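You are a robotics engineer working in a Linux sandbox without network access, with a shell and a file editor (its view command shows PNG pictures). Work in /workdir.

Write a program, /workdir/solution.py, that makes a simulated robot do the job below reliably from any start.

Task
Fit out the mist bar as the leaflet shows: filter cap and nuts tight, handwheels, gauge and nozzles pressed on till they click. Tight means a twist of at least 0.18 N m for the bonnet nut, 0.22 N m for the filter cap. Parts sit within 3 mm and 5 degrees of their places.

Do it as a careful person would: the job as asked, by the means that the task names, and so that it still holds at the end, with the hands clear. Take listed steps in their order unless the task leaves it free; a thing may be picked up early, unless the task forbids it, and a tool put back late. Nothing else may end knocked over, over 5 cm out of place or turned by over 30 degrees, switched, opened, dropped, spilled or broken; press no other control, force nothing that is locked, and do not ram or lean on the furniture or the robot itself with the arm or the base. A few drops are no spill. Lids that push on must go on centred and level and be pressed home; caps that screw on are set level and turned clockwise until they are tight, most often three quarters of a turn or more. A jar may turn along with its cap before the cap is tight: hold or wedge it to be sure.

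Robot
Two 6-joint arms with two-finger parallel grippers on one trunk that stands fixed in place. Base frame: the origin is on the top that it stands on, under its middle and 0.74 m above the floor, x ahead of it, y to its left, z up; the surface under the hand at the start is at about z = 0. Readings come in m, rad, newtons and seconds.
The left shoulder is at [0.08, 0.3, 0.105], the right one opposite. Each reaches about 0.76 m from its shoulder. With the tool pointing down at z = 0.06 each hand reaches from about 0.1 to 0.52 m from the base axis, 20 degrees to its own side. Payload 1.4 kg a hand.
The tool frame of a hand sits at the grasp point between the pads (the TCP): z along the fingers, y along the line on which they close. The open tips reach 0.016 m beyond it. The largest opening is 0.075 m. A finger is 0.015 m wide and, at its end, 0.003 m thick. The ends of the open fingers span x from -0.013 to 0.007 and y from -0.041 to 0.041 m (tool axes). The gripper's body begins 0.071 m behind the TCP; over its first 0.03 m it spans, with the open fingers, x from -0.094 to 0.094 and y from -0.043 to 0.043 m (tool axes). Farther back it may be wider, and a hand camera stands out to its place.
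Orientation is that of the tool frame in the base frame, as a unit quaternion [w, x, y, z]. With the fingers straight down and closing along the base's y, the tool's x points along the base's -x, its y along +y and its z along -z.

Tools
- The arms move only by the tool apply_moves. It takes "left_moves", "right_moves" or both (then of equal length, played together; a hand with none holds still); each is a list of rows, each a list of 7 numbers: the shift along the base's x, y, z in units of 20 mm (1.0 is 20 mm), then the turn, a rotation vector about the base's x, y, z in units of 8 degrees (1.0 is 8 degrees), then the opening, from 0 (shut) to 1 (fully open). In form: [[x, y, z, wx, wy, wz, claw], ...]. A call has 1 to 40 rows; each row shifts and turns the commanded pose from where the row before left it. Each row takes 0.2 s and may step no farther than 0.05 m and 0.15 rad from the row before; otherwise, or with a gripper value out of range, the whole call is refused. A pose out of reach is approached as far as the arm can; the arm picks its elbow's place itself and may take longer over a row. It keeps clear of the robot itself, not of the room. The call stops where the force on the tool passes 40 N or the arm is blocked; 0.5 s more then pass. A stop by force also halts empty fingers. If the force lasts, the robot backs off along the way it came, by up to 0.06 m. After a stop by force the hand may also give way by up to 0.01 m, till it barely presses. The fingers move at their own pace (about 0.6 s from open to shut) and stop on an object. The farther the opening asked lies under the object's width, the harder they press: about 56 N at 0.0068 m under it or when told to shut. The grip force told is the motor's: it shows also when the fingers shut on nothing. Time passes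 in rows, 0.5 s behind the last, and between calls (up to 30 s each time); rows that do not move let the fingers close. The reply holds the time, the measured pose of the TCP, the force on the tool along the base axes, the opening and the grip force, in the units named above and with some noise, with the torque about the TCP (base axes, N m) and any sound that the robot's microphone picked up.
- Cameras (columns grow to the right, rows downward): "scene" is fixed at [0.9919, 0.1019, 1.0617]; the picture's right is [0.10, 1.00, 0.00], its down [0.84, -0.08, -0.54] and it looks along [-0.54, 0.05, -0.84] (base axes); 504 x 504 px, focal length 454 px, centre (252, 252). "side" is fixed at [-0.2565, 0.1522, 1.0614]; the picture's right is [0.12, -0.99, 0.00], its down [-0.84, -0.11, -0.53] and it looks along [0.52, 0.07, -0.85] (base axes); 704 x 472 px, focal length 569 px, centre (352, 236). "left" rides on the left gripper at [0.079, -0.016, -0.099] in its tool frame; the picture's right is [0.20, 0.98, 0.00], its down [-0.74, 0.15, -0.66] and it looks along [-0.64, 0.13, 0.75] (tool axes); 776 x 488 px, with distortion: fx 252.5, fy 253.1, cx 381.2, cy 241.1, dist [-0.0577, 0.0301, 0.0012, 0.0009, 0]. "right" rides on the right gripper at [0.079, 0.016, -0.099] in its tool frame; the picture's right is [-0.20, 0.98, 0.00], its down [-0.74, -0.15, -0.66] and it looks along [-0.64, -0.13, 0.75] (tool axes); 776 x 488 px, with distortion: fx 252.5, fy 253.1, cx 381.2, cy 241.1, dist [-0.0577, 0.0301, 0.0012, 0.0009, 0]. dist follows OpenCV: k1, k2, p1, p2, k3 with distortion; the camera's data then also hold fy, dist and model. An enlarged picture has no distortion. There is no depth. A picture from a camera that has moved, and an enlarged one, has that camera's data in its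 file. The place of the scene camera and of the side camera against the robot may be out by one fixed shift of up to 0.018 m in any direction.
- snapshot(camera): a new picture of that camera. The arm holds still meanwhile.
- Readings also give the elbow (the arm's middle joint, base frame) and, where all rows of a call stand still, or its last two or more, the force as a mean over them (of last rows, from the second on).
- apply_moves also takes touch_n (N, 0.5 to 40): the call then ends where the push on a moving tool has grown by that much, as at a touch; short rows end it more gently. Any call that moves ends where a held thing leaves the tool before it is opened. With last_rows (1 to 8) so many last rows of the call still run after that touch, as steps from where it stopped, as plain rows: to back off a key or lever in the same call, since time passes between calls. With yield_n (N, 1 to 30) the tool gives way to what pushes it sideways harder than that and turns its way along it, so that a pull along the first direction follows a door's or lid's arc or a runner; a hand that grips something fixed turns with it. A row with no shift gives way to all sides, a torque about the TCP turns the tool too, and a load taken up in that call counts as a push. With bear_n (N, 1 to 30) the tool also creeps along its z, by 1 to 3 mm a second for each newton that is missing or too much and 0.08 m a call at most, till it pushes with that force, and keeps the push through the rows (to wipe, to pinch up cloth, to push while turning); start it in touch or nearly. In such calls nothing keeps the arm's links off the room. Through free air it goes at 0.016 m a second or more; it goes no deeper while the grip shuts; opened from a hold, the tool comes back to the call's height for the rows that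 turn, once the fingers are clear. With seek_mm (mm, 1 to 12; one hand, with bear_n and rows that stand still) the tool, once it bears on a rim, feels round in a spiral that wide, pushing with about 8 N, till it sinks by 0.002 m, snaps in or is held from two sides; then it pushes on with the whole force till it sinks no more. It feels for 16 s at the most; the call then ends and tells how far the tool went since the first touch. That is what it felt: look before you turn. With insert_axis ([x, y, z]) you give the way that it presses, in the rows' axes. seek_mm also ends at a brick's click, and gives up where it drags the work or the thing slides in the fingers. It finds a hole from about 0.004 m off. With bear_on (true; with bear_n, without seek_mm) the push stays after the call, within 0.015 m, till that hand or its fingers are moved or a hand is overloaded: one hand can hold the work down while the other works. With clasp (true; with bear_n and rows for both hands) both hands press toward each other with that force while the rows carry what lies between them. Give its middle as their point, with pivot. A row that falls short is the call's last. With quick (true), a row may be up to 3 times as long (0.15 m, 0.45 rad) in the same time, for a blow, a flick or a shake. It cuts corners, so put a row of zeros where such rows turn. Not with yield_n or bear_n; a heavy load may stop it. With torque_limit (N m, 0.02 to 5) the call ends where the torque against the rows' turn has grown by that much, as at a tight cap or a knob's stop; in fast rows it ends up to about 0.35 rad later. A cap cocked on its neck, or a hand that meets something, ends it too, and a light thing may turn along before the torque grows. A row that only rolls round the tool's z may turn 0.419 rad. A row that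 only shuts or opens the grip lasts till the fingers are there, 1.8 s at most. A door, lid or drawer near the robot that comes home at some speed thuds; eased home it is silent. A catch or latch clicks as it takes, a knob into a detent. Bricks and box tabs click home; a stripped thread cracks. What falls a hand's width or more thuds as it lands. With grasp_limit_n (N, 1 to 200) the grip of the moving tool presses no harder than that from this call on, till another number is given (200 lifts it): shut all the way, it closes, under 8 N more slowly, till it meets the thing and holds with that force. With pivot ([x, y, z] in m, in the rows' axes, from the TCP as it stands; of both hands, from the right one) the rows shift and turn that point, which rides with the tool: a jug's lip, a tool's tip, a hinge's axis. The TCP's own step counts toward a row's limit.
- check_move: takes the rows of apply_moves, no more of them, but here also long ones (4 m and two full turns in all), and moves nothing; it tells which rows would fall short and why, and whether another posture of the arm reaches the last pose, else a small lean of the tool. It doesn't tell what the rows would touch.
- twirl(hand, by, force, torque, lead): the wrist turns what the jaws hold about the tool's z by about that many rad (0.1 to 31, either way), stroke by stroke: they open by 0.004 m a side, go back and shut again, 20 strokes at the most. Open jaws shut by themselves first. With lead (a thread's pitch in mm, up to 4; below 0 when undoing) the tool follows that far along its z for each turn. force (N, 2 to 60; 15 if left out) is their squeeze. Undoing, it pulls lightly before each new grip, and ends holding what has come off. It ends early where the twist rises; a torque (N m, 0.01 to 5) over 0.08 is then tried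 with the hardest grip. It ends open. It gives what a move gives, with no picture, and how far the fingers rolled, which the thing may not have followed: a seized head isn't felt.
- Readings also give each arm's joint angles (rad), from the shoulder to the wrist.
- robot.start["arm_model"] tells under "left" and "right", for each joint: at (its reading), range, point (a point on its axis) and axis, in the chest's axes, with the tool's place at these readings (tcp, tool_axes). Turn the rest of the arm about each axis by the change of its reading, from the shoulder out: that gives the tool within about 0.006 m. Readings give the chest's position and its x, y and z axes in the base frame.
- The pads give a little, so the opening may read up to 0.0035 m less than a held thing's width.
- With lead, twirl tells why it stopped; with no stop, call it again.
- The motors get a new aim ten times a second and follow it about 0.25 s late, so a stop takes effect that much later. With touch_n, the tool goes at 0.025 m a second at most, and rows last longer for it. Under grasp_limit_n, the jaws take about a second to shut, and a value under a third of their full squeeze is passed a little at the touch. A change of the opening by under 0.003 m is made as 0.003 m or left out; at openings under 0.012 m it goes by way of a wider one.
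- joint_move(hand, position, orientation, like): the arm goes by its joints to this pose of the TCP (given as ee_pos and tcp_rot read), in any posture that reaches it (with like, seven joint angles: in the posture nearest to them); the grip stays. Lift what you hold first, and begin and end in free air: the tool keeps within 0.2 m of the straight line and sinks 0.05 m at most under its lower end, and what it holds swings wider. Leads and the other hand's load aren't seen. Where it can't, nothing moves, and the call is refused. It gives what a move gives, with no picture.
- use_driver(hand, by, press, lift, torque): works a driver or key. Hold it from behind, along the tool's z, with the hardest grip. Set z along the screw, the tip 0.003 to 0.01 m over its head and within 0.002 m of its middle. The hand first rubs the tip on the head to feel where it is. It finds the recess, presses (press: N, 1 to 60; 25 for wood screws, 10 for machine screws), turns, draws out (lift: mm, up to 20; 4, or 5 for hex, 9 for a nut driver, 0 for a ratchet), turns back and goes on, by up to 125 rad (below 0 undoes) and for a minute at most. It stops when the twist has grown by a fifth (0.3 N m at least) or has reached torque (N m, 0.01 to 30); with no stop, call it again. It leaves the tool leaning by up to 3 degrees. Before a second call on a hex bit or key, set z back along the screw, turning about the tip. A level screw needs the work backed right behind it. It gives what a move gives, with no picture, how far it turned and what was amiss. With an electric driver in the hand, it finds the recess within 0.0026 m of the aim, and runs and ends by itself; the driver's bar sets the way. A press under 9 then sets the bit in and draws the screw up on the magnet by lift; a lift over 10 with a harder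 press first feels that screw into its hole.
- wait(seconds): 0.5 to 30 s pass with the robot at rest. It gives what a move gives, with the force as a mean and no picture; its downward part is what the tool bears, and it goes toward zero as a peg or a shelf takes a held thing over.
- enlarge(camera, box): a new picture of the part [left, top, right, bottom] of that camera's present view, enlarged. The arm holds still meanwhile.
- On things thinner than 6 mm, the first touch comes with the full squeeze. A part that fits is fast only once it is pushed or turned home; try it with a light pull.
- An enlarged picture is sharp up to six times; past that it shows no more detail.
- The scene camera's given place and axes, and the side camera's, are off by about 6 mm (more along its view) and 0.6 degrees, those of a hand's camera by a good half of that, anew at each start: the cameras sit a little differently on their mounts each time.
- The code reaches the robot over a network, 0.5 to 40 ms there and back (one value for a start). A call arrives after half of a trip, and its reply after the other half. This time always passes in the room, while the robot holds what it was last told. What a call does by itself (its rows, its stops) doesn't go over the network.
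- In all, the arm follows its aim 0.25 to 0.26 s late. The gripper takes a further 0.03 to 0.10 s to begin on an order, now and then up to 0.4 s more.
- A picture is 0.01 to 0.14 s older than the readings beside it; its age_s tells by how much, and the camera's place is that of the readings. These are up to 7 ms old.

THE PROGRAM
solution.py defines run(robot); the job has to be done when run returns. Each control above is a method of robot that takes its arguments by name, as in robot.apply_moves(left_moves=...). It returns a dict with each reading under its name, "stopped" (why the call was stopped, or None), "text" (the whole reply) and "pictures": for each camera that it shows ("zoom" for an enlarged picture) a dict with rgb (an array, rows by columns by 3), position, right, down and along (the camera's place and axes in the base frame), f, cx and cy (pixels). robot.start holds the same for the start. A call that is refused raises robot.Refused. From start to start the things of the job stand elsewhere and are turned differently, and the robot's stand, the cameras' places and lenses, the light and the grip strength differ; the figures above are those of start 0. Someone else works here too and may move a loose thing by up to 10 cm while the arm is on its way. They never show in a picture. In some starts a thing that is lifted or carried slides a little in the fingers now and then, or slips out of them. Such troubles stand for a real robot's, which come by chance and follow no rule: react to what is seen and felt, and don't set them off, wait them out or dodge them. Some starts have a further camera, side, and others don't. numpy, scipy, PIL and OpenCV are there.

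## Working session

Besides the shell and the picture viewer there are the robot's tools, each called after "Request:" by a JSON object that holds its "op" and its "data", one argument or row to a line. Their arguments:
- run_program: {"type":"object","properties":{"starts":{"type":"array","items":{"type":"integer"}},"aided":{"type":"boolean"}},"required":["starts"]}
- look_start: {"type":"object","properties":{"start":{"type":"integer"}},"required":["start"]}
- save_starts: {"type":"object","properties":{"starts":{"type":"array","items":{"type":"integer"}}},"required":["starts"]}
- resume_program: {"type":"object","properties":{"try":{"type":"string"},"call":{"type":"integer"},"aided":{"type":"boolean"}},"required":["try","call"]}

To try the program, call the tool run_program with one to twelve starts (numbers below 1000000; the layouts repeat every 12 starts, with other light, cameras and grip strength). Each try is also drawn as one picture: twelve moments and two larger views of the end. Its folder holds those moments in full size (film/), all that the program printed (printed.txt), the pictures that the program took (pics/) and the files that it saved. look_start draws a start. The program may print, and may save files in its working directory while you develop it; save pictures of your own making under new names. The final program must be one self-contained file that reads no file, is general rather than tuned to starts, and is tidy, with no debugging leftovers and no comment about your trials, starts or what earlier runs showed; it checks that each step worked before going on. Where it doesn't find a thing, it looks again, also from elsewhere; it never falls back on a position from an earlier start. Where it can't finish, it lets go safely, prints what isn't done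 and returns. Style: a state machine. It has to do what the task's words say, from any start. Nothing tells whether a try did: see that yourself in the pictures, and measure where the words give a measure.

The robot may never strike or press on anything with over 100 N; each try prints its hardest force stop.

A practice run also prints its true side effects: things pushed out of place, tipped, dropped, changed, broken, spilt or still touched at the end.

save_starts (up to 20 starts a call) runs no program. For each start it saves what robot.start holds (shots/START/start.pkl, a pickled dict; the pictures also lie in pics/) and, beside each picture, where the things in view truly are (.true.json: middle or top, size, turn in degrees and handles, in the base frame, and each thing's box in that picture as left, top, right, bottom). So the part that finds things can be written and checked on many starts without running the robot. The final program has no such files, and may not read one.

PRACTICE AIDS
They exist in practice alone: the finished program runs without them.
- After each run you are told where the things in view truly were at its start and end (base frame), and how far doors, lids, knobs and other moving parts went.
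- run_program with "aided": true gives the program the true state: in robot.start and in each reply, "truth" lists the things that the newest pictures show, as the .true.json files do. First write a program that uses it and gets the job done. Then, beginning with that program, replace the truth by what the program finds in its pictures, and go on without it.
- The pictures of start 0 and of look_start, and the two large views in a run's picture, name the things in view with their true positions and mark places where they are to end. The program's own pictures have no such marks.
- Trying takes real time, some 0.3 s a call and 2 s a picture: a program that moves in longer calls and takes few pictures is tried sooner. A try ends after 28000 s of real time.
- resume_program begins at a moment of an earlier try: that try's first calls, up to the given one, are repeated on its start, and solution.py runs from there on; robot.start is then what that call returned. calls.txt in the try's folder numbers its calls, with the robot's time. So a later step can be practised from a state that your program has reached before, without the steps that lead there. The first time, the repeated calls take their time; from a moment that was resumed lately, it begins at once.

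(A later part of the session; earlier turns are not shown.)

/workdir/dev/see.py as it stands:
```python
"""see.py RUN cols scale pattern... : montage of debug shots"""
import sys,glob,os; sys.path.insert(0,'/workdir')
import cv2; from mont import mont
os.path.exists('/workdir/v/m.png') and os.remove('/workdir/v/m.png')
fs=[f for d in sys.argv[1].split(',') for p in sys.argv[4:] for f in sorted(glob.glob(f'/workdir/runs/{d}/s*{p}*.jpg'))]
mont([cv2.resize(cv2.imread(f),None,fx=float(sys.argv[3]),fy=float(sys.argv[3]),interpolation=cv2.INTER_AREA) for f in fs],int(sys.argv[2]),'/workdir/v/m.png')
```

```bash
cd /workdir; grep -v '> ' runs/018_start6/log.txt | cut -c1-170 | tail -n +168 | grep -v ' held \| seat 0\| bar 0\|down\|nudged' | head -190
```

```text
264 t563 dipped [-0.1 -2. 24.1 5.7 44.4] depth 1.44
265 t565 dipped [-0.1 -1.8 24.1 5.9 44.6] depth 1.4
266 t565 sight [-0.3 -2. 24. 6.1 42.2] TRUE [-3. -0.] z[ 65. 124.] yaw 8.0 tilt 3
268 t567 sight [-0.1 -0.9 32. 1.7 14. ] TRUE [-3. -0.] z[ 74. 132.] yaw 8.0 tilt 1
274 t577 dipped [-0.3 -0.8 23. 6.1 44.5] depth 2.47
275 t579 dipped [-0.2 0.3 21.8 6.4 46.6] depth 3.74
276 t582 F 0 [0.1 1.9 16.8 -2.8 -16.9] [2.5 -1.1 -4.4] 
277 t584 F 0 [0. 2.2 12.9 -3.3 -20.1] [4.5 -1.5 -5. ] 
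278 t586 F 4 [-0.4 2.3 13.1 -1.6 -20.7] [5.4 -1.9 -2.3] 
279 t588 F 8 [-0.6 1.2 10.6 -0. -10.4] [2.7 -2.5 -5.7] 
280 t589 F 8 [-0.7 0.9 7.3 0.1 -7.3] [1.9 -2. -5.4] 
281 t591 F 8 [-0.7 1.1 4. 0.8 -7.9] [2. -1.6 -5.6] 
282 t592 F 8 [-0.8 1. 0.7 1. -7.5] [2.1 -1.9 -5.7] 
283 t594 F 8 [-0.8 1. -1.3 0.7 -9.1] [2.8 -2.8 -6.8] 
284 t595 F 8 [-0.8 1.2 -1.3 0.6 -9.8] [2.7 -1.9 -9.2] 
285 t596 F 12 [-1.4 0.1 -3.4 3.4 -1.5] [0.6 -1.3 -12.9] 
286 t598 F 12 [-1.8 -0.3 -4.5 4.6 -1.3] [2.1 -2.4 -14.1] 
290 t604 FITTED cartridge TRUE [-3.  1.] z[41. 99.] yaw 9.0 tilt 0
290 t604 MOVE bonnet nut [208.6 -547.4 9.4] right tilt 0 h 10.7 skew 0 cost 0.6 seat [0. 0. 55.]
292 t613 seen True [-0.7 -0.7 -0.6] blur 1.02 arm off [-1.4 -1.8 -1. -4.1 1.8 2.2]
294 t618 gap 34.7 width 36.2 force 34.7 [-0.1 0.2 -0.1 0.4 0.2 0. ]
299 t632 sight [-4. -2.6 49.7 48.3 -6.2] TRUE [-6. -5.] z[106. 124.] yaw -170.0 tilt 2
301 t634 sight [-0.1 -0.8 48.8 11. 0.1] TRUE [-2. -3.] z[107. 123.] yaw -170.0 tilt 1
303 t637 sight [0.2 0.6 37.6 4.6 5.1] TRUE [-3. -2.] z[ 94. 110.] yaw -170.0 tilt 1
305 t641 dipped [-0.3 -0.5 24.1 -18.2 45.2] depth 5.39
306 t644 F 0 [0.1 0.4 11.2 -7.8 -5.7] [1.9 -0.3 1.4] 
307 t646 F 0 [-0. 0.7 6.3 -7. -6.9] [-2.6 -3.4 -3.8] 
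308 t648 F 0 [-0. 0.7 6. -7.1 -6.9] [-2. -3.1 -3.6] 
309 t650 F 4 [0.1 0.6 6.1 -7. -7.6] [-0.5 -2.2 -6.3] 
310 t652 turn 30 [-1.1 0.7 5.9 -9.9 -11.1] exerted [3.3 0.4 -2.7] -0.21 read 0.08  TRUE [-3. -2.] z[63. 79.] yaw 161.0 tilt 0
311 t655 turn 60 [-0.7 1.1 5.9 -13.6 -15.3] exerted [6.8 2.3 -1.2] -0.14 read 0.04  TRUE [-3. -2.] z[63. 79.] yaw 132.0 tilt 0
312 t657 turn 90 [-0.5 0.8 5.2 -24.6 -11.9] exerted [2.8 -0.3 -2.7] -0.08 read 0.07  TRUE [-3. -2.] z[62. 79.] yaw 102.0 tilt 0
313 t660 turn 120 [-0.1 0.7 5.3 -35.6 -3. ] exerted [0.2 -1.1 -4.2] -0.08 read 0.04  TRUE [-3. -2.] z[62. 78.] yaw 73.0 tilt 0
314 t662 turn 150 [0.1 0.8 4.9 -38.6 6.3] exerted [2.2 -0.5 -3.1] 0.01 read 0.06  TRUE [-3. -2.] z[62. 78.] yaw 44.0 tilt 0
315 t665 turn 180 [-0.3 0.3 4.6 -33.1 17.1] exerted [1.9 -0.3 -3.1] -0.01 read 0.08  TRUE [-3. -2.] z[62. 78.] yaw 15.0 tilt 0
319 t678 back [-0.7 -0.9 4. 18.9 -12.4]
320 t680 regrip 34.7 16.4 [-1.2 0.6 3.8 20.4 -18.6]
321 t683 turn 210 [-2.1 1.6 4.1 8.4 -32.9] exerted [1.8 -0.1 -3.5] -0.18 read 0.07  TRUE [-3. -2.] z[62. 78.] yaw -14.0 tilt 0
322 t686 turn 240 [-1.5 2.5 3.9 -9.1 -39. ] exerted [3.1 0.8 -2.7] -0.14 read 0.08  TRUE [-3. -2.] z[62. 78.] yaw -43.0 tilt 0
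323 t688 turn 270 [-0.8 2.6 3.6 -28.4 -33.7] exerted [1.1 -0.4 -3.2] -0.09 read 0.02  TRUE [-3. -2.] z[61. 78.] yaw -73.0 tilt 0
324 t691 turn 300 [0.3 2.4 3. -41.6 -26.2] exerted [7. 1.4 -0.9] 0.11 read 0.04  TRUE [-3. -2.] z[61. 77.] yaw -102.0 tilt 0
325 t693 turn 330 [1.2 1.8 2.8 -51.6 -15.3] exerted [6.4 0.8 -1.4] 0.16 read 0.05  TRUE [-3. -2.] z[61. 77.] yaw -131.0 tilt 0
326 t696 turn 360 [1.4 0.7 2.2 -55.1 0.1] exerted [6. 0.5 -1.2] 0.18 read 0.09  TRUE [-3. -2.] z[61. 77.] yaw -161.0 tilt 0
330 t710 back [-2.1 -1.8 1.4 50.1 5. ]
331 t711 regrip 35.1 12.3 [-3.2 -0.1 1.4 54. -2.1]
332 t714 turn 390 [-4.5 1.9 1.5 48.9 -34.5] exerted [2.1 0.2 -3.2] -0.16 read 0.05  TRUE [-3. -2.] z[61. 77.] yaw 170.0 tilt 0
333 t716 turn 420 [-3.4 4. 1.3 25.1 -59.1] exerted [2.1 0.5 -3. ] -0.13 read 0.03  TRUE [-3. -2.] z[61. 77.] yaw 141.0 tilt 0
334 t719 turn 450 [-1.2 5.1 1.2 -7.9 -69.7] exerted [2.1 0.4 -2.9] -0.06 read 0.01  TRUE [-3. -2.] z[61. 77.] yaw 111.0 tilt 0
335 t722 turn 480 [1.4 5.1 0.5 -41.3 -64.3] exerted [3.7 1. -2.1] -0.01 read 0.02  TRUE [-3. -2.] z[60. 76.] yaw 82.0 tilt 0
336 t724 turn 510 [3.1 3.8 0.1 -66.4 -45.1] exerted [4.3 0.8 -2. ] 0.03 read 0.04  TRUE [-3. -2.] z[60. 76.] yaw 53.0 tilt 0
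337 t727 turn 540 [4.5 1.6 -0.4 -82.4 -14.5] exerted [3.8 0.5 -2.1] 0.09 read 0.01  TRUE [-3. -2.] z[60. 76.] yaw 23.0 tilt 0
341 t740 back [-5. -2.2 -1.1 72.1 21.1]
342 t742 regrip 35.1 13.1 [-6.2 -0.8 -1. 75.8 14.5]
343 t745 turn 570 [-7.6 2.4 -0.8 78.9 -31.3] exerted [3.6 1. -2.7] -0.17 read 0.06  TRUE [-3. -2.] z[60. 76.] yaw -6.0 tilt 0
344 t748 turn 600 [-5.8 5.8 -1.1 53.4 -75. ] exerted [5.5 1.7 -1.6] -0.13 read 0.05  TRUE [-3. -2.] z[60. 76.] yaw -35.0 tilt 0
345 t750 turn 630 [-2.2 7.5 -1.4 6.3 -95.9] exerted [1.9 0.2 -3.2] -0.09 read 0.04  TRUE [-3. -2.] z[60. 76.] yaw -65.0 tilt 0
346 t753 turn 660 [1.7 8.1 -1.9 -44.6 -95.9] exerted [3.5 0.5 -2.3] -0.02 read 0.03  TRUE [-3. -2.] z[59. 75.] yaw -94.0 tilt 0
347 t755 turn 690 [5.1 6.5 -2.1 -87.7 -72.1] exerted [5. 0.7 -1.8] 0.08 read 0.01  TRUE [-3. -2.] z[59. 75.] yaw -123.0 tilt 0
348 t758 turn 720 [7.1 3.1 -2.5 -111. -26.4] exerted [3.2 0.7 -2.4] 0.02 read 0.07  TRUE [-3. -2.] z[59. 75.] yaw -153.0 tilt 0
352 t772 back [-8.3 -3.4 -3. 104.5 27.4]
353 t774 regrip 31.6 10.1 [-11. -3.2 -3.3 116.8 28.4]
354 t777 turn 750 [-25.9 5.1 -9.9 166.1 -34.1] exerted [-3. -1.4 -1.7] 0.02 read 0  TRUE [-3. -2.] z[59. 75.] yaw -168.0 tilt 0
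356 t780 turn 780 [-22. 17.5 -16.9 132.7 -106.8] exerted [0.7 0.2 0.3] -0.01 read 0  TRUE [-3. -2.] z[59. 75.] yaw -168.0 tilt 0
357 t783 turn 810 [-12. 28.3 -24. 57.2 -158. ] exerted [-4.2 -2.4 -1.4] -0.01 read 0  TRUE [-3. -2.] z[59. 75.] yaw -168.0 tilt 0
358 t785 turn 840 [4.3 33.5 -31.3 -38.8 -167.6] exerted [-3.9 -1.3 -0.9] -0.07 read 0.02  TRUE [-3. -2.] z[59. 75.] yaw -168.0 tilt 0
359 t788 turn 870 [23.6 27.8 -39.1 -142.6 -117.3] exerted [-6.8 -2.3 -1.4] -0.04 read -0.02  TRUE [-3. -2.] z[59. 75.] yaw -168.0 tilt 0
360 t790 turn 900 [36.8 18.2 -45.8 -203.8 -43.8] exerted [-5.2 -1.6 -0.5] -0.07 read 0.15  TRUE [-3. -2.] z[59. 75.] yaw -168.0 tilt 0
364 t796 FITTED bonnet nut TRUE [-3. -2.] z[59. 75.] yaw -168.0 tilt 0
364 t796 MOVE bonnet nut [252.2 -462.4 7.7] right tilt 0 h 10.7 skew 0 cost 0.618 seat [210. 0. 55.]
366 t802 seen True [0.5 0.4 -0.3] blur 1.02 arm off [0.6 -1.3 0.2 -2.6 -3.1 2.7]
368 t807 gap 34.7 width 36.2 force 35.4 [-0. -0. 0. -0. -0. -0.2]
373 t819 sight [2. 1.7 51.3 32.1 -24.1] TRUE [-1.  4.] z[107. 125.] yaw -19.0 tilt 2
375 t822 sight [0.5 2.1 37.4 -0.8 -7.4] TRUE [-2.  4.] z[ 93. 110.] yaw -19.0 tilt 1
381 t832 dipped [0.2 0.3 23.7 7.2 44.2] depth 5.76
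382 t835 F 0 [0.1 0.6 11.4 1.5 7. ] [-6. 1. -2.3] 
383 t837 F 0 [-0. 0.4 6.1 0.6 -1.6] [-3.7 0.6 -4.1] 
384 t839 F 0 [-0. 0.4 6.1 0.6 -1.6] [-3.1 0.6 -4.2] 
385 t841 F 4 [-0.3 0.4 6.2 1.6 -2.8] [-2.1 0.5 -7. ] 
386 t844 turn 30 [-0.7 0.9 6.3 0.1 -3.6] exerted [1.5 -0.6 -3.5] -0.16 read -0.03  TRUE [-3.  3.] z[63. 79.] yaw -48.0 tilt 0
387 t846 turn 60 [-0.8 0.9 5.8 -1.6 -0.9] exerted [1.1 -0.6 -3.3] -0.11 read 0.01  TRUE [-3.  3.] z[63. 79.] yaw -77.0 tilt 0
388 t848 turn 90 [-0.7 0.8 5.7 -5. 4. ] exerted [0.1 -0.7 -3.9] -0.08 read 0.1  TRUE [-3.  3.] z[62. 79.] yaw -107.0 tilt 0
389 t851 turn 120 [-0.7 0.3 5. -4.3 13.7] exerted [-1.8 0.2 -4.3] -0.12 read 0.02  TRUE [-3.  3.] z[62. 78.] yaw -136.0 tilt 0
390 t854 turn 150 [-0.9 0.1 4.9 7.1 20.7] exerted [-4.5 2.8 -5.9] -0.37 read 0.05  TRUE [-3.  3.] z[62. 78.] yaw -166.0 tilt 0
391 t856 turn 180 [-1.2 0.3 4.3 15.3 17.9] exerted [-1.7 0.8 -4.4] -0.23 read 0.04  TRUE [-3.  3.] z[62. 78.] yaw 165.0 tilt 0
395 t870 back [2.7 -0.7 4.8 -14. -5.9]
396 t872 regrip 35.1 13.8 [2.6 -0.3 4.8 -14.3 -7.5]
397 t874 turn 210 [1.5 -1.4 4.5 -15.6 5.2] exerted [-0.6 -0.2 -4. ] -0.11 read 0.05  TRUE [-3.  3.] z[62. 78.] yaw 136.0 tilt 0
398 t877 turn 240 [-0.1 -2.3 4.1 -9.7 16.4] exerted [0.1 -0.3 -3.8] -0.1 read 0.06  TRUE [-3.  3.] z[62. 78.] yaw 107.0 tilt 0
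399 t880 turn 270 [-1.7 -2.5 3.8 1.7 23.8] exerted [-0.5 0.2 -4. ] -0.09 read 0.04  TRUE [-3.  3.] z[61. 78.] yaw 77.0 tilt 0
400 t882 turn 300 [-3.4 -2.1 3.2 16.3 25.5] exerted [-1.4 0.6 -4.2] -0.13 read 0.03  TRUE [-3.  3.] z[61. 77.] yaw 48.0 tilt 0
401 t885 turn 330 [-4.4 -0.7 3. 30.1 20. ] exerted [-3.2 1.9 -5.2] -0.28 read 0.03  TRUE [-3.  3.] z[61. 77.] yaw 19.0 tilt 0
402 t887 turn 360 [-4.5 0.8 2.6 36.1 5.5] exerted [-0.3 0.6 -4. ] -0.13 read 0.05  TRUE [-3.  3.] z[61. 77.] yaw -11.0 tilt 0
406 t901 back [4.7 -0.7 1.9 -32.1 5.1]
407 t903 regrip 35.5 11.8 [4.7 -0.7 1.9 -32.5 5.2]
408 t905 turn 390 [3. -2.6 1.7 -24.5 24.5] exerted [-1.1 -0. -4.3] -0.04 read 0.07  TRUE [-3.  3.] z[61. 77.] yaw -40.0 tilt 0
409 t908 turn 420 [0.7 -4.1 1.6 -8.1 34.8] exerted [2.2 -0.8 -3.1] -0.18 read -0.01  TRUE [-3.  3.] z[61. 77.] yaw -69.0 tilt 0
410 t910 turn 450 [-1.6 -4.4 1.2 9.1 40.4] exerted [-1.4 0.3 -4.3] -0.07 read 0.03  TRUE [-3.  3.] z[61. 77.] yaw -98.0 tilt 0
411 t913 turn 480 [-4.1 -3.7 0.7 30.9 38.9] exerted [-3.8 1.7 -5.2] -0.19 read 0.05  TRUE [-3.  3.] z[60. 76.] yaw -128.0 tilt 0
412 t916 turn 510 [-6.2 -1.6 0.5 48. 22.9] exerted [-1.3 0.4 -4.3] -0.13 read 0  TRUE [-3.  3.] z[60. 76.] yaw -157.0 tilt 0
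413 t918 turn 540 [-6.5 1.1 0.2 54.8 -2.5] exerted [-0.7 1.2 -4.1] -0.21 read 0.05  TRUE [-3.  3.] z[60. 76.] yaw 173.0 tilt 0
417 t932 back [6.6 -0.3 -0.6 -53.1 11.5]
418 t934 regrip 35.5 11.9 [6.6 -0.3 -0.5 -53.4 11.5]
419 t936 turn 570 [4.6 -3.6 -0.7 -40.7 37.3] exerted [2.8 -1. -2.9] -0.28 read 0.03  TRUE [-3.  3.] z[60. 76.] yaw 144.0 tilt 0
420 t939 turn 600 [1.9 -6. -1.1 -18. 60.7] exerted [-2.2 0.2 -4.5] 0.01 read 0.05  TRUE [-3.  3.] z[60. 76.] yaw 115.0 tilt 0
421 t942 turn 630 [-1.6 -6.6 -1.5 13.4 65.6] exerted [0.4 -0.4 -3.6] -0.1 read 0.04  TRUE [-3.  3.] z[60. 76.] yaw 85.0 tilt 0
422 t944 turn 660 [-5.1 -5.5 -1.8 44.9 57.5] exerted [-3. 1. -4.9] -0.17 read 0.01  TRUE [-3.  3.] z[59. 75.] yaw 56.0 tilt 0
423 t947 turn 690 [-7.4 -2.9 -2.4 65.4 32.8] exerted [-1. 0.1 -4. ] -0.15 read 0.05  TRUE [-3.  3.] z[59. 75.] yaw 27.0 tilt 0
424 t949 turn 720 [-8.6 0.7 -2.9 75.6 -0.7] exerted [-1.4 1. -4.2] -0.21 read 0.07  TRUE [-3.  3.] z[59. 75.] yaw -2.0 tilt 0
427 t960 back [6.2 -6.4 -3.5 -56.6 51.5]
428 t962 regrip 35.5 12.3 [6.1 -6.8 -3.3 -56.3 53.3]
429 t965 turn 750 [1.6 -8.5 -3.8 -24.6 75.1] exerted [0.4 -0.6 -3.5] -0.1 read 0.06  TRUE [-3.  3.] z[59. 75.] yaw -32.0 tilt 0
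430 t968 turn 780 [-3. -8.6 -4.1 12.4 80.5] exerted [0.9 -0.9 -3.4] -0.13 read 0.07  TRUE [-3.  3.] z[59. 75.] yaw -62.0 tilt 0
431 t970 turn 810 [-7.2 -6.9 -4.8 48.4 67.5] exerted [1.3 -0.9 -3.1] -0.05 read 0.03  TRUE [-3.  3.] z[59. 75.] yaw -91.0 tilt 0
432 t973 turn 840 [-10.3 -3. -5.3 78.1 41.5] exerted [-3.4 1.8 -4.9] -0.33 read 0.05  TRUE [-3.  3.] z[58. 74.] yaw -121.0 tilt 0
433 t975 turn 870 [-10.5 1.9 -5.7 85.7 -3.6] exerted [1.7 -0.6 -3.2] 0 read 0.06  TRUE [-3.  3.] z[58. 74.] yaw -150.0 tilt 0
434 t978 turn 900 [-9.5 6.7 -5.9 71.1 -41.2] exerted [-1.2 1.9 -4.6] -0.28 read 0.05  TRUE [-3.  3.] z[58. 74.] yaw -179.0 tilt 0
438 t984 FITTED bonnet nut TRUE [-3.  3.] z[58. 74.] yaw -180.0 tilt 0
438 t984 MOVE bonnet nut [256. -275.7 7.4] right tilt 0 h 10.7 skew 0 cost 0.647 seat [70. 0. 55.]
440 t989 seen True [-0.9 -0.5 -0.4] blur 1.02 arm off [-0.4 -0.5 -0.2 -0.3 -2.3 -2.1]
442 t994 gap 34.7 width 36.2 force 35.2 [-0.1 0. -0. -0. 0. 2. ]
447 t1008 sight [0.1 0.8 49.4 22.4 -13. ] TRUE [-3. -0.] z[106. 123.] yaw -92.0 tilt 1
449 t1010 sight [-0.1 0.3 38.5 13. 2.5] TRUE [-3. -1.] z[ 93. 109.] yaw -92.0 tilt 0
450 t1013 dipped [0.3 -1.4 22.7 -3.3 60.9] depth 6.77
451 t1017 F 0 [-0.4 0.2 10.9 0.4 3.8] [-2.8 -0.7 -1.3] 
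452 t1019 F 0 [-0. 0.3 10.1 0.6 -3.7] [-5.1 -0.9 -7.6] 
453 t1020 F 4 [0.4 0.2 10.5 -1.2 -4.6] [-0.2 0. -6.4] 
454 t1023 turn 30 [-1.5 2.4 8. -3.4 -8.7] exerted [-0.7 -1.1 -2.8] -0.1 read 0.08  TRUE [-3. -0.] z[63. 79.] yaw -126.0 tilt 0
455 t1026 turn 60 [-1.2 2.8 7.6 -9.6 -5.5] exerted [-0.3 -0.9 -3.9] -0.08 read 0.03  TRUE [-3. -0.] z[63. 79.] yaw -156.0 tilt 0
456 t1028 turn 90 [-1. 2.6 7.2 -14.5 -0.1] exerted [0.8 -1.2 -3.5] -0.07 read 0.06  TRUE [-3. -0.] z[62. 79.] yaw 175.0 tilt 0
457 t1031 turn 120 [-0.4 2.2 6.6 -13.4 10.6] exerted [-1.6 -0.3 -4.2] -0.15 read 0.07  TRUE [-3. -0.] z[62. 78.] yaw 145.0 tilt 0
458 t1034 turn 150 [-0.2 1.8 6.4 -3.1 12.8] exerted [1.2 0.4 -3.2] -0.06 read 0.03  TRUE [-3. -0.] z[62. 78.] yaw 116.0 tilt 0
459 t1036 turn 180 [-0.8 1.4 6.2 3.9 6.9] exerted [2. 1.4 -2.8] -0.11 read 0.09  TRUE [-3. -0.] z[62. 78.] yaw 87.0 tilt 0
463 t1049 back [1.2 -1.9 6.1 -9. 2.1]
464 t1052 regrip 35.1 17.7 [1. 0.8 6.1 -9. -8.8]
465 t1054 turn 210 [0.3 0.9 6. -11. -7.1] exerted [1.5 0.1 -3.4] -0.15 read 0.05  TRUE [-3. -0.] z[62. 78.] yaw 58.0 tilt 0
466 t1057 turn 240 [-0.5 0.4 5.9 -12.2 0.3] exerted [-0.3 -0.5 -4.1] -0.08 read 0.05  TRUE [-3. -0.] z[62. 78.] yaw 28.0 tilt 0
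467 t1059 turn 270 [-1.3 0. 5.3 -11.3 8.8] exerted [-0.5 -0.7 -3.8] -0.12 read 0.02  TRUE [-3. -0.] z[62. 78.] yaw -1.0 tilt 0
468 t1062 turn 300 [-2.3 0.1 5.1 -4.3 13.6] exerted [0.2 -0.3 -3.7] -0.11 read 0.02  TRUE [-3. -0.] z[61. 77.] yaw -30.0 tilt 0
469 t1064 turn 330 [-2.9 1. 4.8 5.9 10.9] exerted [1. 0.3 -3.2] -0.07 read 0.08  TRUE [-3. -0.] z[61. 77.] yaw -60.0 tilt 0
470 t1067 turn 360 [-4.1 1.8 4.4 12.1 3.2] exerted [1.4 1.3 -3. ] -0.09 read 0.04  TRUE [-3. -0.] z[61. 77.] yaw -89.0 tilt 0
474 t1080 back [3.5 -3.4 4.5 -19.9 8.7]
475 t1082 regrip 35.1 12.2 [3.3 0.4 4.4 -20.1 -6.3]
476 t1085 turn 390 [2. -0.4 4.3 -21. 0.4] exerted [0.9 -0.3 -3.6] -0.13 read 0.06  TRUE [-3. -0.] z[61. 77.] yaw -118.0 tilt 0
477 t1088 turn 420 [0.4 -1.7 4.1 -15.4 10.9] exerted [1. -0.1 -3.6] -0.1 read 0.06  TRUE [-3. -0.] z[61. 77.] yaw -147.0 tilt 0
478 t1090 turn 450 [-1.4 -2.1 4. -6.1 20.9] exerted [-2.5 -0.3 -4.5] -0.15 read 0.08  TRUE [-3. -0.] z[61. 77.] yaw -176.0 tilt 0
479 t1093 turn 480 [-3.7 -1.8 3.1 6.9 26. ] exerted [-1.9 -0.5 -4.1] -0.18 read -0.02  TRUE [-3. -0.] z[60. 76.] yaw 154.0 tilt 0
480 t1095 turn 510 [-5. -0.2 2.7 18.2 19.3] exerted [-0.8 -0.3 -3.9] -0.16 read 0.08  TRUE [-3. -0.] z[60. 76.] yaw 125.0 tilt 0
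481 t1098 turn 540 [-5.2 2. 2.4 24.7 9.3] exerted [-1.9 0.3 -4.4] -0.24 read 0.05  TRUE [-3. -0.] z[60. 76.] yaw 96.0 tilt 0
485 t1111 back [5.3 -2.8 3.5 -32.3 1.2]
486 t1113 regrip 35.1 12.7 [4.9 1.4 3.4 -32.3 -14.8]
487 t1116 turn 570 [3.5 -0.9 3.2 -33.1 -0.4] exerted [2.6 0.1 -3. ] -0.25 read 0.04  TRUE [-3. -0.] z[60. 76.] yaw 67.0 tilt 0
488 t1118 turn 600 [1.6 -2.9 2.9 -28.9 18.3] exerted [-0.3 -0.4 -4. ] -0.12 read 0.01  TRUE [-3. -0.] z[60. 76.] yaw 38.0 tilt 0
489 t1121 turn 630 [-1.2 -3.8 2.7 -17. 33.4] exerted [-1.5 -0.9 -4.5] -0.12 read 0.02  TRUE [-3. -0.] z[60. 76.] yaw 9.0 tilt 0
490 t1123 turn 660 [-3.9 -3.5 2. 0.9 44.8] exerted [-4.2 -0.6 -5.1] -0.28 read 0.04  TRUE [-3. -0.] z[59. 75.] yaw -21.0 tilt 0
491 t1126 turn 690 [-6.2 -1.5 1.7 25.7 45.5] exerted [-5.8 0.3 -5.7] -0.47 read 0.05  TRUE [-3. -0.] z[59. 75.] yaw -49.0 tilt 0
495 t1132 FITTED bonnet nut TRUE [-3. -0.] z[59. 75.] yaw -49.0 tilt 0
495 t1132 MOVE bonnet nut [211.6 -102. 18.2] right tilt 67.5 h 6.33 skew 0 cost 6.57 seat [140. 0. 55.]
497 t1136 seen False [0. 0. 0.] blur 3 arm off [0.1 -0.5 0.3 -1.1 -6. 5.6]
497 t1136 MOVE bonnet nut [206.8 -87.3 8.3] right tilt 0 h 10.7 skew 0 cost 0.6 seat [140. 0. 55.]
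499 t1140 seen True [0.5 1. -0.2] blur 1.02 arm off [-1.1 0.2 0.5 0.3 -1.2 4. ]
501 t1146 gap 35.1 width 36.2 force 35.3 [0. 0. 0. 0. 0. 0.]
505 t1154 sight [1.1 1.5 50.6 -7.5 -13.3] TRUE [-2.  1.] z[108. 125.] yaw -21.0 tilt 1
507 t1157 sight [1. 0.6 37.7 -8.8 -1.5] TRUE [-2.  0.] z[ 94. 111.] yaw -21.0 tilt 1
513 t1166 dipped [0.7 -0.6 21.6 -3.5 57.5] depth 7.86
514 t1170 F 0 [-0.1 1.1 9.5 -0.6 2.5] [-4.4 0. -1.6] 
515 t1172 F 0 [-0.4 1.4 5.6 1.2 -5.3] [-3.9 0. -3.7] 
516 t1174 F 0 [-0.4 1.4 5.6 1.2 -5.3] [-4.2 -0.3 -4.2] 
517 t1176 F 4 [-0.5 1.3 5.9 1.5 -5.8] [-3. 0.1 -7.2] 
518 t1178 turn 30 [0.2 1.2 6. -5.1 -2.6] exerted [-1.3 -0.3 -4.5] -0.07 read 0.03  TRUE [-3.  1.] z[63. 79.] yaw -47.0 tilt 0
519 t1181 turn 60 [-0.2 1.2 5.5 -7.3 7.6] exerted [-5.1 -0.1 -5.6] -0.22 read 0.06  TRUE [-3.  1.] z[63. 79.] yaw -76.0 tilt 0
520 t1183 turn 90 [0. 1.3 5.3 -3.3 12.7] exerted [-2.3 0.3 -4.7] -0.19 read 0.02  TRUE [-3.  1.] z[62. 79.] yaw -105.0 tilt 0
521 t1186 turn 120 [-0.3 1.3 4.9 4.1 13.7] exerted [-1.8 0.4 -4.3] -0.23 read 0.09  TRUE [-3.  1.] z[62. 78.] yaw -134.0 tilt 0
525 t1200 back [0. 0.2 5.2 -1.2 -10.8]
526 t1202 regrip 35.1 15.3 [-0. 1.3 5.1 -1. -15.3]
527 t1205 turn 150 [-0. 2.1 5.1 -9.6 -10.9] exerted [-2.1 -0.5 -4.8] -0.03 read 0.05  TRUE [-3.  1.] z[62. 78.] yaw -163.0 tilt 0
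528 t1207 turn 180 [0.1 2.2 4.7 -14.6 -0.3] exerted [-2.5 -0.7 -4.7] -0.05 read 0.05  TRUE [-3.  1.] z[62. 78.] yaw 168.0 tilt 0
529 t1210 turn 210 [0.3 1.9 4.6 -15.7 11.2] exerted [-2.2 -0.8 -4.7] -0.1 read 0.04  TRUE [-3.  1.] z[62. 78.] yaw 139.0 tilt 0
530 t1212 turn 240 [0.2 1.5 4. -7. 24.8] exerted [-4.5 0.1 -5.3] -0.2 read 0.03  TRUE [-3.  1.] z[62. 78.] yaw 110.0 tilt 0
531 t1215 turn 270 [0.3 1.1 3.7 7.6 32. ] exerted [-4.7 0.9 -5.6] -0.27 read 0.08  TRUE [-3.  1.] z[62. 78.] yaw 81.0 tilt 0
532 t1218 turn 300 [-0.2 1.2 3.3 23.7 25.6] exerted [-2.1 0.1 -4.4] -0.19 read 0.05  TRUE [-3.  1.] z[61. 77.] yaw 52.0 tilt 0
536 t1231 back [0.4 -1.4 3.2 -25.5 -19.9]
537 t1233 regrip 35.1 13.3 [0.3 1.3 3.1 -24.9 -30.3]
538 t1236 turn 330 [-0.9 2.5 3. -37.9 -18.7] exerted [1.2 -1.5 -3.4] -0.16 read 0.04  TRUE [-3.  1.] z[61. 77.] yaw 23.0 tilt 0
539 t1238 turn 360 [-0.4 2.8 2.6 -46.1 7.5] exerted [-2.1 -1.1 -4.5] -0.06 read 0.07  TRUE [-3.  1.] z[61. 77.] yaw -6.0 tilt 0
540 t1241 turn 390 [0.4 2.8 2.5 -38. 32.4] exerted [-1.9 -0.5 -4.6] -0.07 read 0.01  TRUE [-3.  1.] z[61. 77.] yaw -35.0 tilt 0
541 t1243 turn 420 [1. 2.4 1.7 -20.5 50.2] exerted [-1.5 -0.8 -4. ] -0.12 read -0.02  TRUE [-3.  1.] z[61. 77.] yaw -64.0 tilt 0
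542 t1246 turn 450 [1. 1.5 1.6 7.8 55.9] exerted [-1.6 -0.2 -4.4] -0.18 read 0.09  TRUE [-3.  1.] z[61. 77.] yaw -93.0 tilt 0
543 t1248 turn 480 [0.5 1. 1.2 34.1 47.5] exerted [-2.6 0. -4.6] -0.25 read 0.09  TRUE [-3.  1.] z[60. 76.] yaw -122.0 tilt 0
547 t1262 back [-1. -0. 2. -34.9 -46.2]
548 t1264 regrip 35.1 13.1 [-1.4 1.7 2. -33.9 -52.5]
```

```bash
cd /workdir; grep -v '> ' runs/018_start6/log.txt | cut -c1-150 | awk '$1>560' | grep -v ' bar 0\|down\|nudged\|turn\|back\|regrip' | head -90; echo; grep -v '> ' runs/018_start3/log.txt | cut -c1-150 | grep -v ' bar 0\|down\|nudged\| F \|seen' | tail -n +8 | head -70
```

```text
569 t1316 seat 0.53 96 [-0.1 0.8 -0.6]
569 t1316 FITTED bonnet nut TRUE [-3.  1.] z[58. 74.] yaw -110.0 tilt 0
569 t1316 MOVE handwheel [267.7 -184.2 22. ] right tilt 0 h 2 skew 0 cost 1.33e-08 seat [0. 0. 85.]
572 t1326 seen True [0. 0. 0.] blur 3.21 arm off [-0.5 0.6 -0.4 -4.9 -2.8 5.8]
574 t1331 gap 36.3 width 38 force 36 [0. -0. 0. -0. -0. -0.]
578 t1340 held 1 0.08 10 [2.5 -0.2 0.9 0.4 -5. -0.2]
578 t1340 held 3 0.83 100 [3.9 0.2 13.8 0.3 -191.  0.2]
578 t1340 seat 0.7 42 [-0.3 0.7 -1.1]
578 t1340 sight [-0.1 -5.3 12.5 1.6 -190.4] TRUE [-3. -8.] z[ 92. 117.] yaw 30.0 tilt 12
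580 t1345 held 1 0.78 98 [-0.2 0. 0.1 -3.6 -4.8 -0.9]
580 t1345 seat 0.47 16 [0.9 2.6 0.8]
580 t1345 sight [-1.3 -5.1 9.8 6.9 -50.9] TRUE [-3. -3.] z[ 93. 112.] yaw 30.0 tilt 4
582 t1349 held 1 0.79 97 [0.7 -0. 0.2 0.5 69.4 0. ]
582 t1349 seat 0.39 16 [-0.3 0.7 0.1]
582 t1349 sight [0.1 -4.8 7.9 -4.2 20.4] TRUE [-3. -2.] z[ 93. 108.] yaw 30.0 tilt 0
584 t1351 held 1 0.79 100 [0. -0. -0. 0.9 1.2 0.1]
584 t1351 seat 0.48 20 [0.5 1.1 0.4]
584 t1351 sight [0. -5.5 5.9 4.9 -22.3] TRUE [-3. -2.] z[ 91. 108.] yaw 30.0 tilt 2
586 t1354 held 1 0.77 99 [0.7 -0.1 0.1 1.8 62.3 -0.1]
586 t1354 seat 0.24 11 [0.2 1.2 0.8]
586 t1354 sight [0.6 -5.7 8.6 -2.9 23.6] TRUE [-3. -2.] z[ 94. 110.] yaw 31.0 tilt 0
588 t1357 held 1 0.79 104 [0.3 -0. -0.2 4.3 9.6 0.5]
588 t1357 seat 0.35 17 [-0.4 1.6 0.6]
588 t1357 sight [0.8 -6.6 7.4 -1.2 -14.6] TRUE [-2. -2.] z[ 93. 110.] yaw 31.0 tilt 2
595 t1368 dipped [-0.5 -3.5 4.7 68.3 -389.2] depth 6.77
597 t1379 F 0 [-0.6 -2.3 2.7 21.1 -70.1] [65.5 18.9 32.6] 
598 t1383 F 0 [-0.2 -3.3 2.2 20.4 -67.5] [65.7 18.7 31.6] 
599 t1386 F 4 [-0.3 -2.5 2.3 20.2 -65.3] [61.2 17.7 25.5] 
600 t1389 F 8 [-0.1 -2.7 2.3 19.4 -64.6] [62.1 17.7 21.8] 
601 t1393 F 12 [0.2 -3.1 1.8 18.2 -63.6] [64. 18.3 18.9] heard: snap
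602 t1396 F 16 [0.5 -2.9 1.3 17.2 -65.6] [65.6 18.8 15.2] heard: snap
603 t1400 F 20 [0.7 -3.5 1.1 16.8 -64.2] [65.7 18.9 11. ] heard: snap
604 t1403 F 24 [1.1 -4.1 -1.4 13.4 -58.3] [66.2 19.4 7.8] heard: snap
605 t1406 F 24 [1.1 -3.8 -2.8 14.1 -60.2] [65.5 19.2 6.2] heard: snap
606 t1410 F 24 [1.4 -3.9 -3.1 12.6 -60.6] [64.4 18.7 5. ] heard: snap
607 t1413 F 28 [1.4 -4.1 -3.2 13.3 -62. ] [66.2 19.3 1.6] heard: snap
608 t1416 F 32 [1.4 -4. -2.8 12.7 -60. ] [62.6 18.3 -4.4] heard: snap
611 t1422 cut short: None ['right hand out of reach, approached as far as the arm can: row 1 (row 1: joint 4 at its end (1 is at the shoulder); short 
612 t1422 seat 0.26 53 [-0.1 -2.8 -1.3]
612 t1422 FITTED handwheel 
612 t1422 MOVE handwheel [179.3 -195.2 21.9] right tilt 0 h 5.47 skew 0 cost 0.0561 seat [210. 0. 85.]
616 t1431 seen False [0. 0. 0.] blur 3.5 arm off [-0.9 -1.8 0.3 -9.9 8. -0.6]
616 t1431 MOVE handwheel [146.5 -76.9 9.2] right tilt 0 h 8.93 skew 0 cost 0.357 seat [210. 0. 85.]
619 t1440 seen True [-0.3 -0.5 0.3] blur 1.01 arm off [-1.3 -2.4 -3.1 -15.5 12.2 -5.9]
621 t1445 gap 37.1 width 38 force 35.7 [0.1 0.2 0. 0.2 -0.1 0. ]
626 t1454 held 1 0.83 101 [-0.1 0.1 -0.1 -13.9 0.4 -0.1]
626 t1454 seat 0.59 56 [-0. -0.4 2. ]
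626 t1454 sight [3.4 -0.4 19.7 7.6 15.3] TRUE [1. 1.] z[108. 124.] yaw -42.0 tilt 1
632 t1463 dipped [-0.3 -1. 4.5 42.4 65.7] depth 7.04
633 t1467 F 0 [1.2 -0.1 0.9 0.8 -0.1] [-1.1 1.4 -0.9] 
634 t1469 F 0 [1.3 0.1 0.7 -2.8 -0.9] [-5.2 1.8 -4.7] 
635 t1470 F 4 [1.3 0.2 0.7 -3.5 -2.7] [-2.6 1.4 -7. ] 
636 t1472 F 8 [1.2 0.4 0.7 -4.1 -4.8] [-1.7 0.9 -10.6] 
637 t1473 F 12 [1.3 0.3 0.7 -5.7 -5. ] [-1. 0.5 -14.2] 
638 t1475 F 16 [1.6 0.1 -0.3 -6.9 -2.3] [-0.7 0.7 -17.4] heard: snap
639 t1476 F 20 [1.8 0. -0.5 -8.7 -3. ] [-0.6 0.8 -22. ] heard: snap
640 t1478 F 24 [1.9 -0.2 -2.5 -7.7 3.1] [-2.4 0.6 -25.5] heard: snap
641 t1480 F 24 [1.6 -0.7 -3.4 -6.5 4.7] [-3.1 1.8 -26.7] heard: snap
642 t1482 F 28 [1.6 -1.2 -6.2 -5.5 12. ] [-5.3 1.6 -30.3] heard: snap
643 t1484 F 28 [1.5 -1.6 -6.8 -6.4 8. ] [-3.5 1.1 -30.9] heard: snap
644 t1486 F 32 [1.5 -1.9 -8.2 -6.7 7.6] [-1.4 0.9 -33.4] heard: snap
645 t1488 F 32 [1.5 -1.9 -8.7 -6.5 7.5] [-1.9 0.7 -34.5] heard: snap
649 t1494 seat 0.85 180 [1.5 0.6 -0.1]
649 t1494 FITTED handwheel TRUE [-3.  2.] z[ 89. 104.] yaw -44.0 tilt 0
649 t1494 MOVE handwheel [209.2 40.6 7.7] right tilt 0 h 8.93 skew 0 cost 0.897 seat [70. 0. 85.]
651 t1502 seen True [0.5 -0. 1.7] blur 1.01 arm off [0.1 3.1 1. 5.3 0.3 -2.8]
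653 t1507 gap 36.7 width 38 force 35.4 [-0.2 0.1 0. 0. -0. 0.6]
657 t1516 held 1 0.9 110 [0.2 0.2 -0.7 -17.3 -7.3 -0.3]
657 t1516 seat 0.6 54 [-0.2 -0.7 1.9]
657 t1516 sight [1.8 -2.3 17.8 17.2 13.6] 
663 t1525 dipped [0.3 -2. 5.2 21.8 57.8] depth 6.31
664 t1528 F 0 [1.5 0.8 2.7 -3.5 -2.6] [-2.3 0.5 -1.9] 
665 t1530 F 0 [1.2 1.6 1.7 -3. -6.1] [-4.3 -0. -3.7] 
666 t1532 F 4 [1.2 1.6 1.4 -3.1 -7.5] [-3.3 0.2 -6.9] 
667 t1533 F 8 [1.2 1.7 1.5 -3.1 -8.6] [-3. 0.5 -11.2] 
668 t1535 F 12 [1.2 2.1 0.6 -3. -11.4] [-0.6 0.5 -13.5] heard: snap
669 t1536 F 16 [1.2 2.1 0.5 -3.2 -11.6] [-1.7 0.4 -18.5] heard: snap
670 t1538 F 20 [1.3 2. 0.3 -3.3 -12.5] [-0.3 0.5 -21.9] heard: snap
671 t1539 F 24 [1.3 1.8 0.3 -3.6 -12.7] [0.1 0.5 -25.8] heard: snap
672 t1541 F 28 [1.4 1.5 -0.6 -4.4 -8.6] [-0.9 0.6 -29.7] heard: snap
673 t1543 F 32 [1.4 1.1 -7.6 -7.7 -1.1] [2.2 0.4 -28.6] heard: snap
674 t1544 F 32 [1.6 -0.3 -10.6 -7.6 -0.6] [1.3 0.6 -31.5] heard: snap
675 t1546 F 32 [1.6 -0.4 -10.6 -7.6 -0.2] [-1.6 -0.1 -34.7] heard: snap
679 t1552 seat 0.85 181 [0.9 2.2 0.8]
679 t1552 FITTED handwheel 
679 t1552 MOVE handwheel [201. -275.7 7.5] right tilt 0 h 8.93 skew 0 cost 1.06 seat [140. 0. 85.]
682 t1557 seen True [-0.3 0.3 -0.2] blur 1.02 arm off [-0.7 -0.7 1.4 -3.6 3.8 -3.1]
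684 t1562 gap 37.1 width 38 force 35.1 [-0.1 -0. -0.1 -0. 0.8 0. ]
689 t1568 held 1 0.8 97 [-0. 0. -0.2 4. -1.6 -0.1]
689 t1568 seat 0.56 64 [-0.2 -0.6 2.3]

70 t180 sight [0.2 -2.1 50.9 -9.8 -2.3] TRUE [-4.  7.] z[ 92. 154.] yaw 49.0 tilt 1
74 t186 dipped [-0.3 -0.5 40.7 -28. 18.9] depth 4.25
89 t213 seat 0.88 204 [-1.1 0.1 -1. ]
89 t213 FITTED filter screen TRUE [-4. 10.] z[ 40. 102.] yaw 50.0 tilt 0
89 t213 MOVE sealing ring [427.3 -37.9 30.9] right tilt -128 h 2 skew 0 cost 10.3 table [225.4 31. 27.4]
93 t225 gap 54.5 width 54.8 force 5.9 [0.9 1.1 0. 4.8 -4.2 0.5]
94 t227 cut short: stopped in row 6 (right hand): the held thing left the tool; the commanded pose is now the measured one []
96 t234 LOST 0
102 t245 no move for sealing ring
102 t245 MOVE filter cap [383.2 166.1 16.4] right tilt 30 h 17.5 skew 0 cost 0.685 seat [-135.  0. 70.5]
112 t268 gap 52.9 width 54.4 force 36.3 [0. 0. 0.2 0.3 -0.2 0. ]
116 t275 held 1 0.53 31 [-0.6 -0.1 -0.1 11.4 -46.5 -5.8]
116 t275 seat 0.66 77 [0.4 -0. 0.4]
116 t275 sight [2.3 -0.4 37.2 22.8 -32.4] 
118 t278 held 1 0.5 33 [0.1 -0. -0.5 -3. -13.4 1.6]
118 t278 seat 0.74 37 [0.7 0.2 0.5]
118 t278 sight [-0.4 0.8 21.2 34.1 0.4] 
120 t282 dipped [-1.3 0.7 7.7 24.3 42.2] depth 5.8
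123 t289 turn 30 [1.1 0.8 5.7 -6.5 -12.9] exerted [-0.6 -0.9 -4.3] 0.02 read 0.02  
124 t292 turn 60 [2.4 1. 5.2 -14.6 -14.3] exerted [0.3 1.3 -2.9] -0.18 read 0.08  
125 t295 turn 90 [2.4 0.8 5.5 -21.6 -6.3] exerted [-2.8 -1.7 -5.4] 0.08 read 0.07  
126 t298 turn 120 [3.3 -0.4 5.2 -20.9 9.1] exerted [-1.5 0.6 -4.2] -0.11 read 0.1  
129 t308 back [-2.7 1. 8.3 17. -27.4]
130 t311 regrip 53.1 14.3 [-1.5 -2.1 8.6 12. -15.3]
131 t314 turn 150 [-0.2 -0.7 8. -1.8 -21.9] exerted [-3.3 0.8 -5.4] -0.42 read 0.09  
132 t316 turn 180 [0.5 0.3 7.5 -12. -21.3] exerted [-0.8 0.5 -3.9] -0.04 read 0.02  
133 t319 turn 210 [1.1 0.9 7.3 -20.9 -17.3] exerted [-0.6 0.1 -3.9] -0.02 read 0.07  
134 t322 turn 240 [1.9 1.1 7.5 -26.4 -9.7] exerted [-0.7 0.2 -4.2] -0.06 read 0.02  
135 t325 turn 270 [3.5 1.1 7.2 -31.2 -5.3] exerted [2.6 3.1 -1.5] -0.46 read 0.08  
139 t331 seat 0.48 63 [1. -0.6 2.4]
139 t331 FITTED filter cap 
139 t331 MOVE cartridge [299.4 -563.8 28.4] right tilt 0 h 44 skew 0 cost 0.00919 seat [210. 0. 38.5]
143 t344 gap 10.8 width 11.8 force 36.3 [-0. 0. -0. 0.1 0.1 0. ]
147 t351 held 1 0.83 136 [0.7 0.1 -1.4 -2.7 -0.9 0. ]
147 t351 seat 0.8 39 [0.6 0.3 0.2]
147 t351 sight [0.9 -0.5 34.3 7.1 6.7] TRUE [-2. 13.] z[ 75. 133.] yaw -78.0 tilt 0
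151 t358 dipped [-0.7 -0.6 22.2 29.3 34.2] depth 3.34
152 t359 dipped [-0.8 -0.7 22.1 29.4 34.4] depth 3.39
153 t359 held 1 0.74 120 [0.1 -0. -0.1 1.4 1.7 0. ]
153 t359 seat 0.74 36 [-0.2 -0.5 0.1]
153 t359 sight [-0.4 -0.1 22.1 26.4 29.3] TRUE [-3. 14.] z[ 62. 121.] yaw -78.0 tilt 2
155 t362 held 1 0.82 131 [-0. -0. -0.1 1.6 -3.5 0.1]
155 t362 seat 0.79 39 [0.3 0.2 -0.3]
155 t362 sight [0. 1. 32.9 12.9 -1.7] TRUE [-3. 14.] z[ 73. 131.] yaw -78.0 tilt 0
157 t365 dipped [-0.2 -0.3 23.1 25.7 26.6] depth 2.41
158 t367 dipped [-0.1 -0.3 22.2 26.9 29.2] depth 3.32
159 t367 held 1 0.74 120 [-0. -0. 0.1 -0.4 2.5 -0.1]
159 t367 seat 0.93 31 [-0.9 0.1 -0. ]
159 t367 sight [0.8 -0.4 22.1 25.3 31.8] TRUE [-3. 14.] z[ 62. 121.] yaw -78.0 tilt 2
161 t370 held 1 0.81 132 [-0. -0. -0.1 1. -3.2 0.1]
161 t370 seat 0.76 37 [1. 0.3 -0.2]
161 t370 sight [0.6 0.8 33. 11.3 -0.8] TRUE [-3. 14.] z[ 73. 131.] yaw -78.0 tilt 0
166 t378 dipped [-0.4 0.3 22.4 28.8 25.4] depth 3.13
167 t379 dipped [-0.5 0.1 22.2 29.3 26.4] depth 3.29
168 t379 held 1 0.71 120 [0. -0. 0.1 -0.3 2.5 -0. ]
168 t379 seat 0.83 33 [-2. 0.5 0.1]
168 t379 sight [1.5 -0.4 22. 26.5 26.2] TRUE [-3. 14.] z[ 61. 121.] yaw -78.0 tilt 2
170 t381 held 1 0.82 136 [-0.1 -0. -0.1 1. -3. 0. ]
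170 t381 seat 0.74 36 [1.7 -0.3 -0.6]
170 t381 sight [0.2 0.7 31.9 16.1 2.1] TRUE [-3. 14.] z[ 71. 129.] yaw -78.0 tilt 1
173 t386 dipped [0.3 -1.2 23. 27.9 33.1] depth 2.47
174 t388 dipped [0.2 -0.7 23.1 31.2 36. ] depth 2.36
175 t388 held 1 0.75 120 [0. -0. 0.1 -0.7 2.9 -0. ]
175 t388 seat 0.78 23 [-1.8 0.2 0.1]
175 t388 sight [2. -1. 22.9 29.5 39.8] TRUE [-3. 14.] z[ 61. 121.] yaw -78.0 tilt 3
177 t391 held 1 0.81 135 [-0.1 -0. -0.1 1.2 -3.7 0.1]
177 t391 seat 0.74 36 [1.7 -0.5 -0.2]
177 t391 sight [0.6 0.5 32.1 19.6 12.1] TRUE [-3. 14.] z[ 71. 130.] yaw -78.0 tilt 1
180 t396 dipped [-1.3 0. 23. 39. 33.6] depth 2.51
181 t398 dipped [-1.1 0.3 21.4 41.7 39. ] depth 4.07
```

```bash
cd /workdir; sed -n '92,100p' runs/018_start6/calls.txt | cut -c1-150; wc -l runs/018_start6/calls.txt; ls runs/018_start6 | grep 'c00[89]\|c01[012]'; python dev/see.py 018_start6,018_start3 2 .66 0094_pick 0091_pick 0090_pick 0116_held; ls runs/018_start3 | grep 's00[89]'
```

```text
92 224.2 s enlarge
93 226.0 s apply_moves
94 226.0 s enlarge
95 227.8 s apply_moves
96 231.4 s apply_moves
97 233.5 s apply_moves
98 235.7 s apply_moves
99 236.4 s joint_move
100 240.8 s apply_moves
711 runs/018_start6/calls.txt
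c0086_inspect.pkl
c0087_approach.pkl
c0087_choose.pkl
c0095_grasp.pkl
c0098_bring.pkl
c0100_lost.pkl
c0106_approach.pkl
c0106_choose.pkl
c0109_approach.pkl
c0109_choose.pkl
c0111_grasp.pkl
c0114_bring.pkl
c0116_align.pkl
c0119_enter.pkl
c0121_push_home.pkl
c0123_screw.pkl
s0089_seat.jpg
s0091_pick.jpg
```

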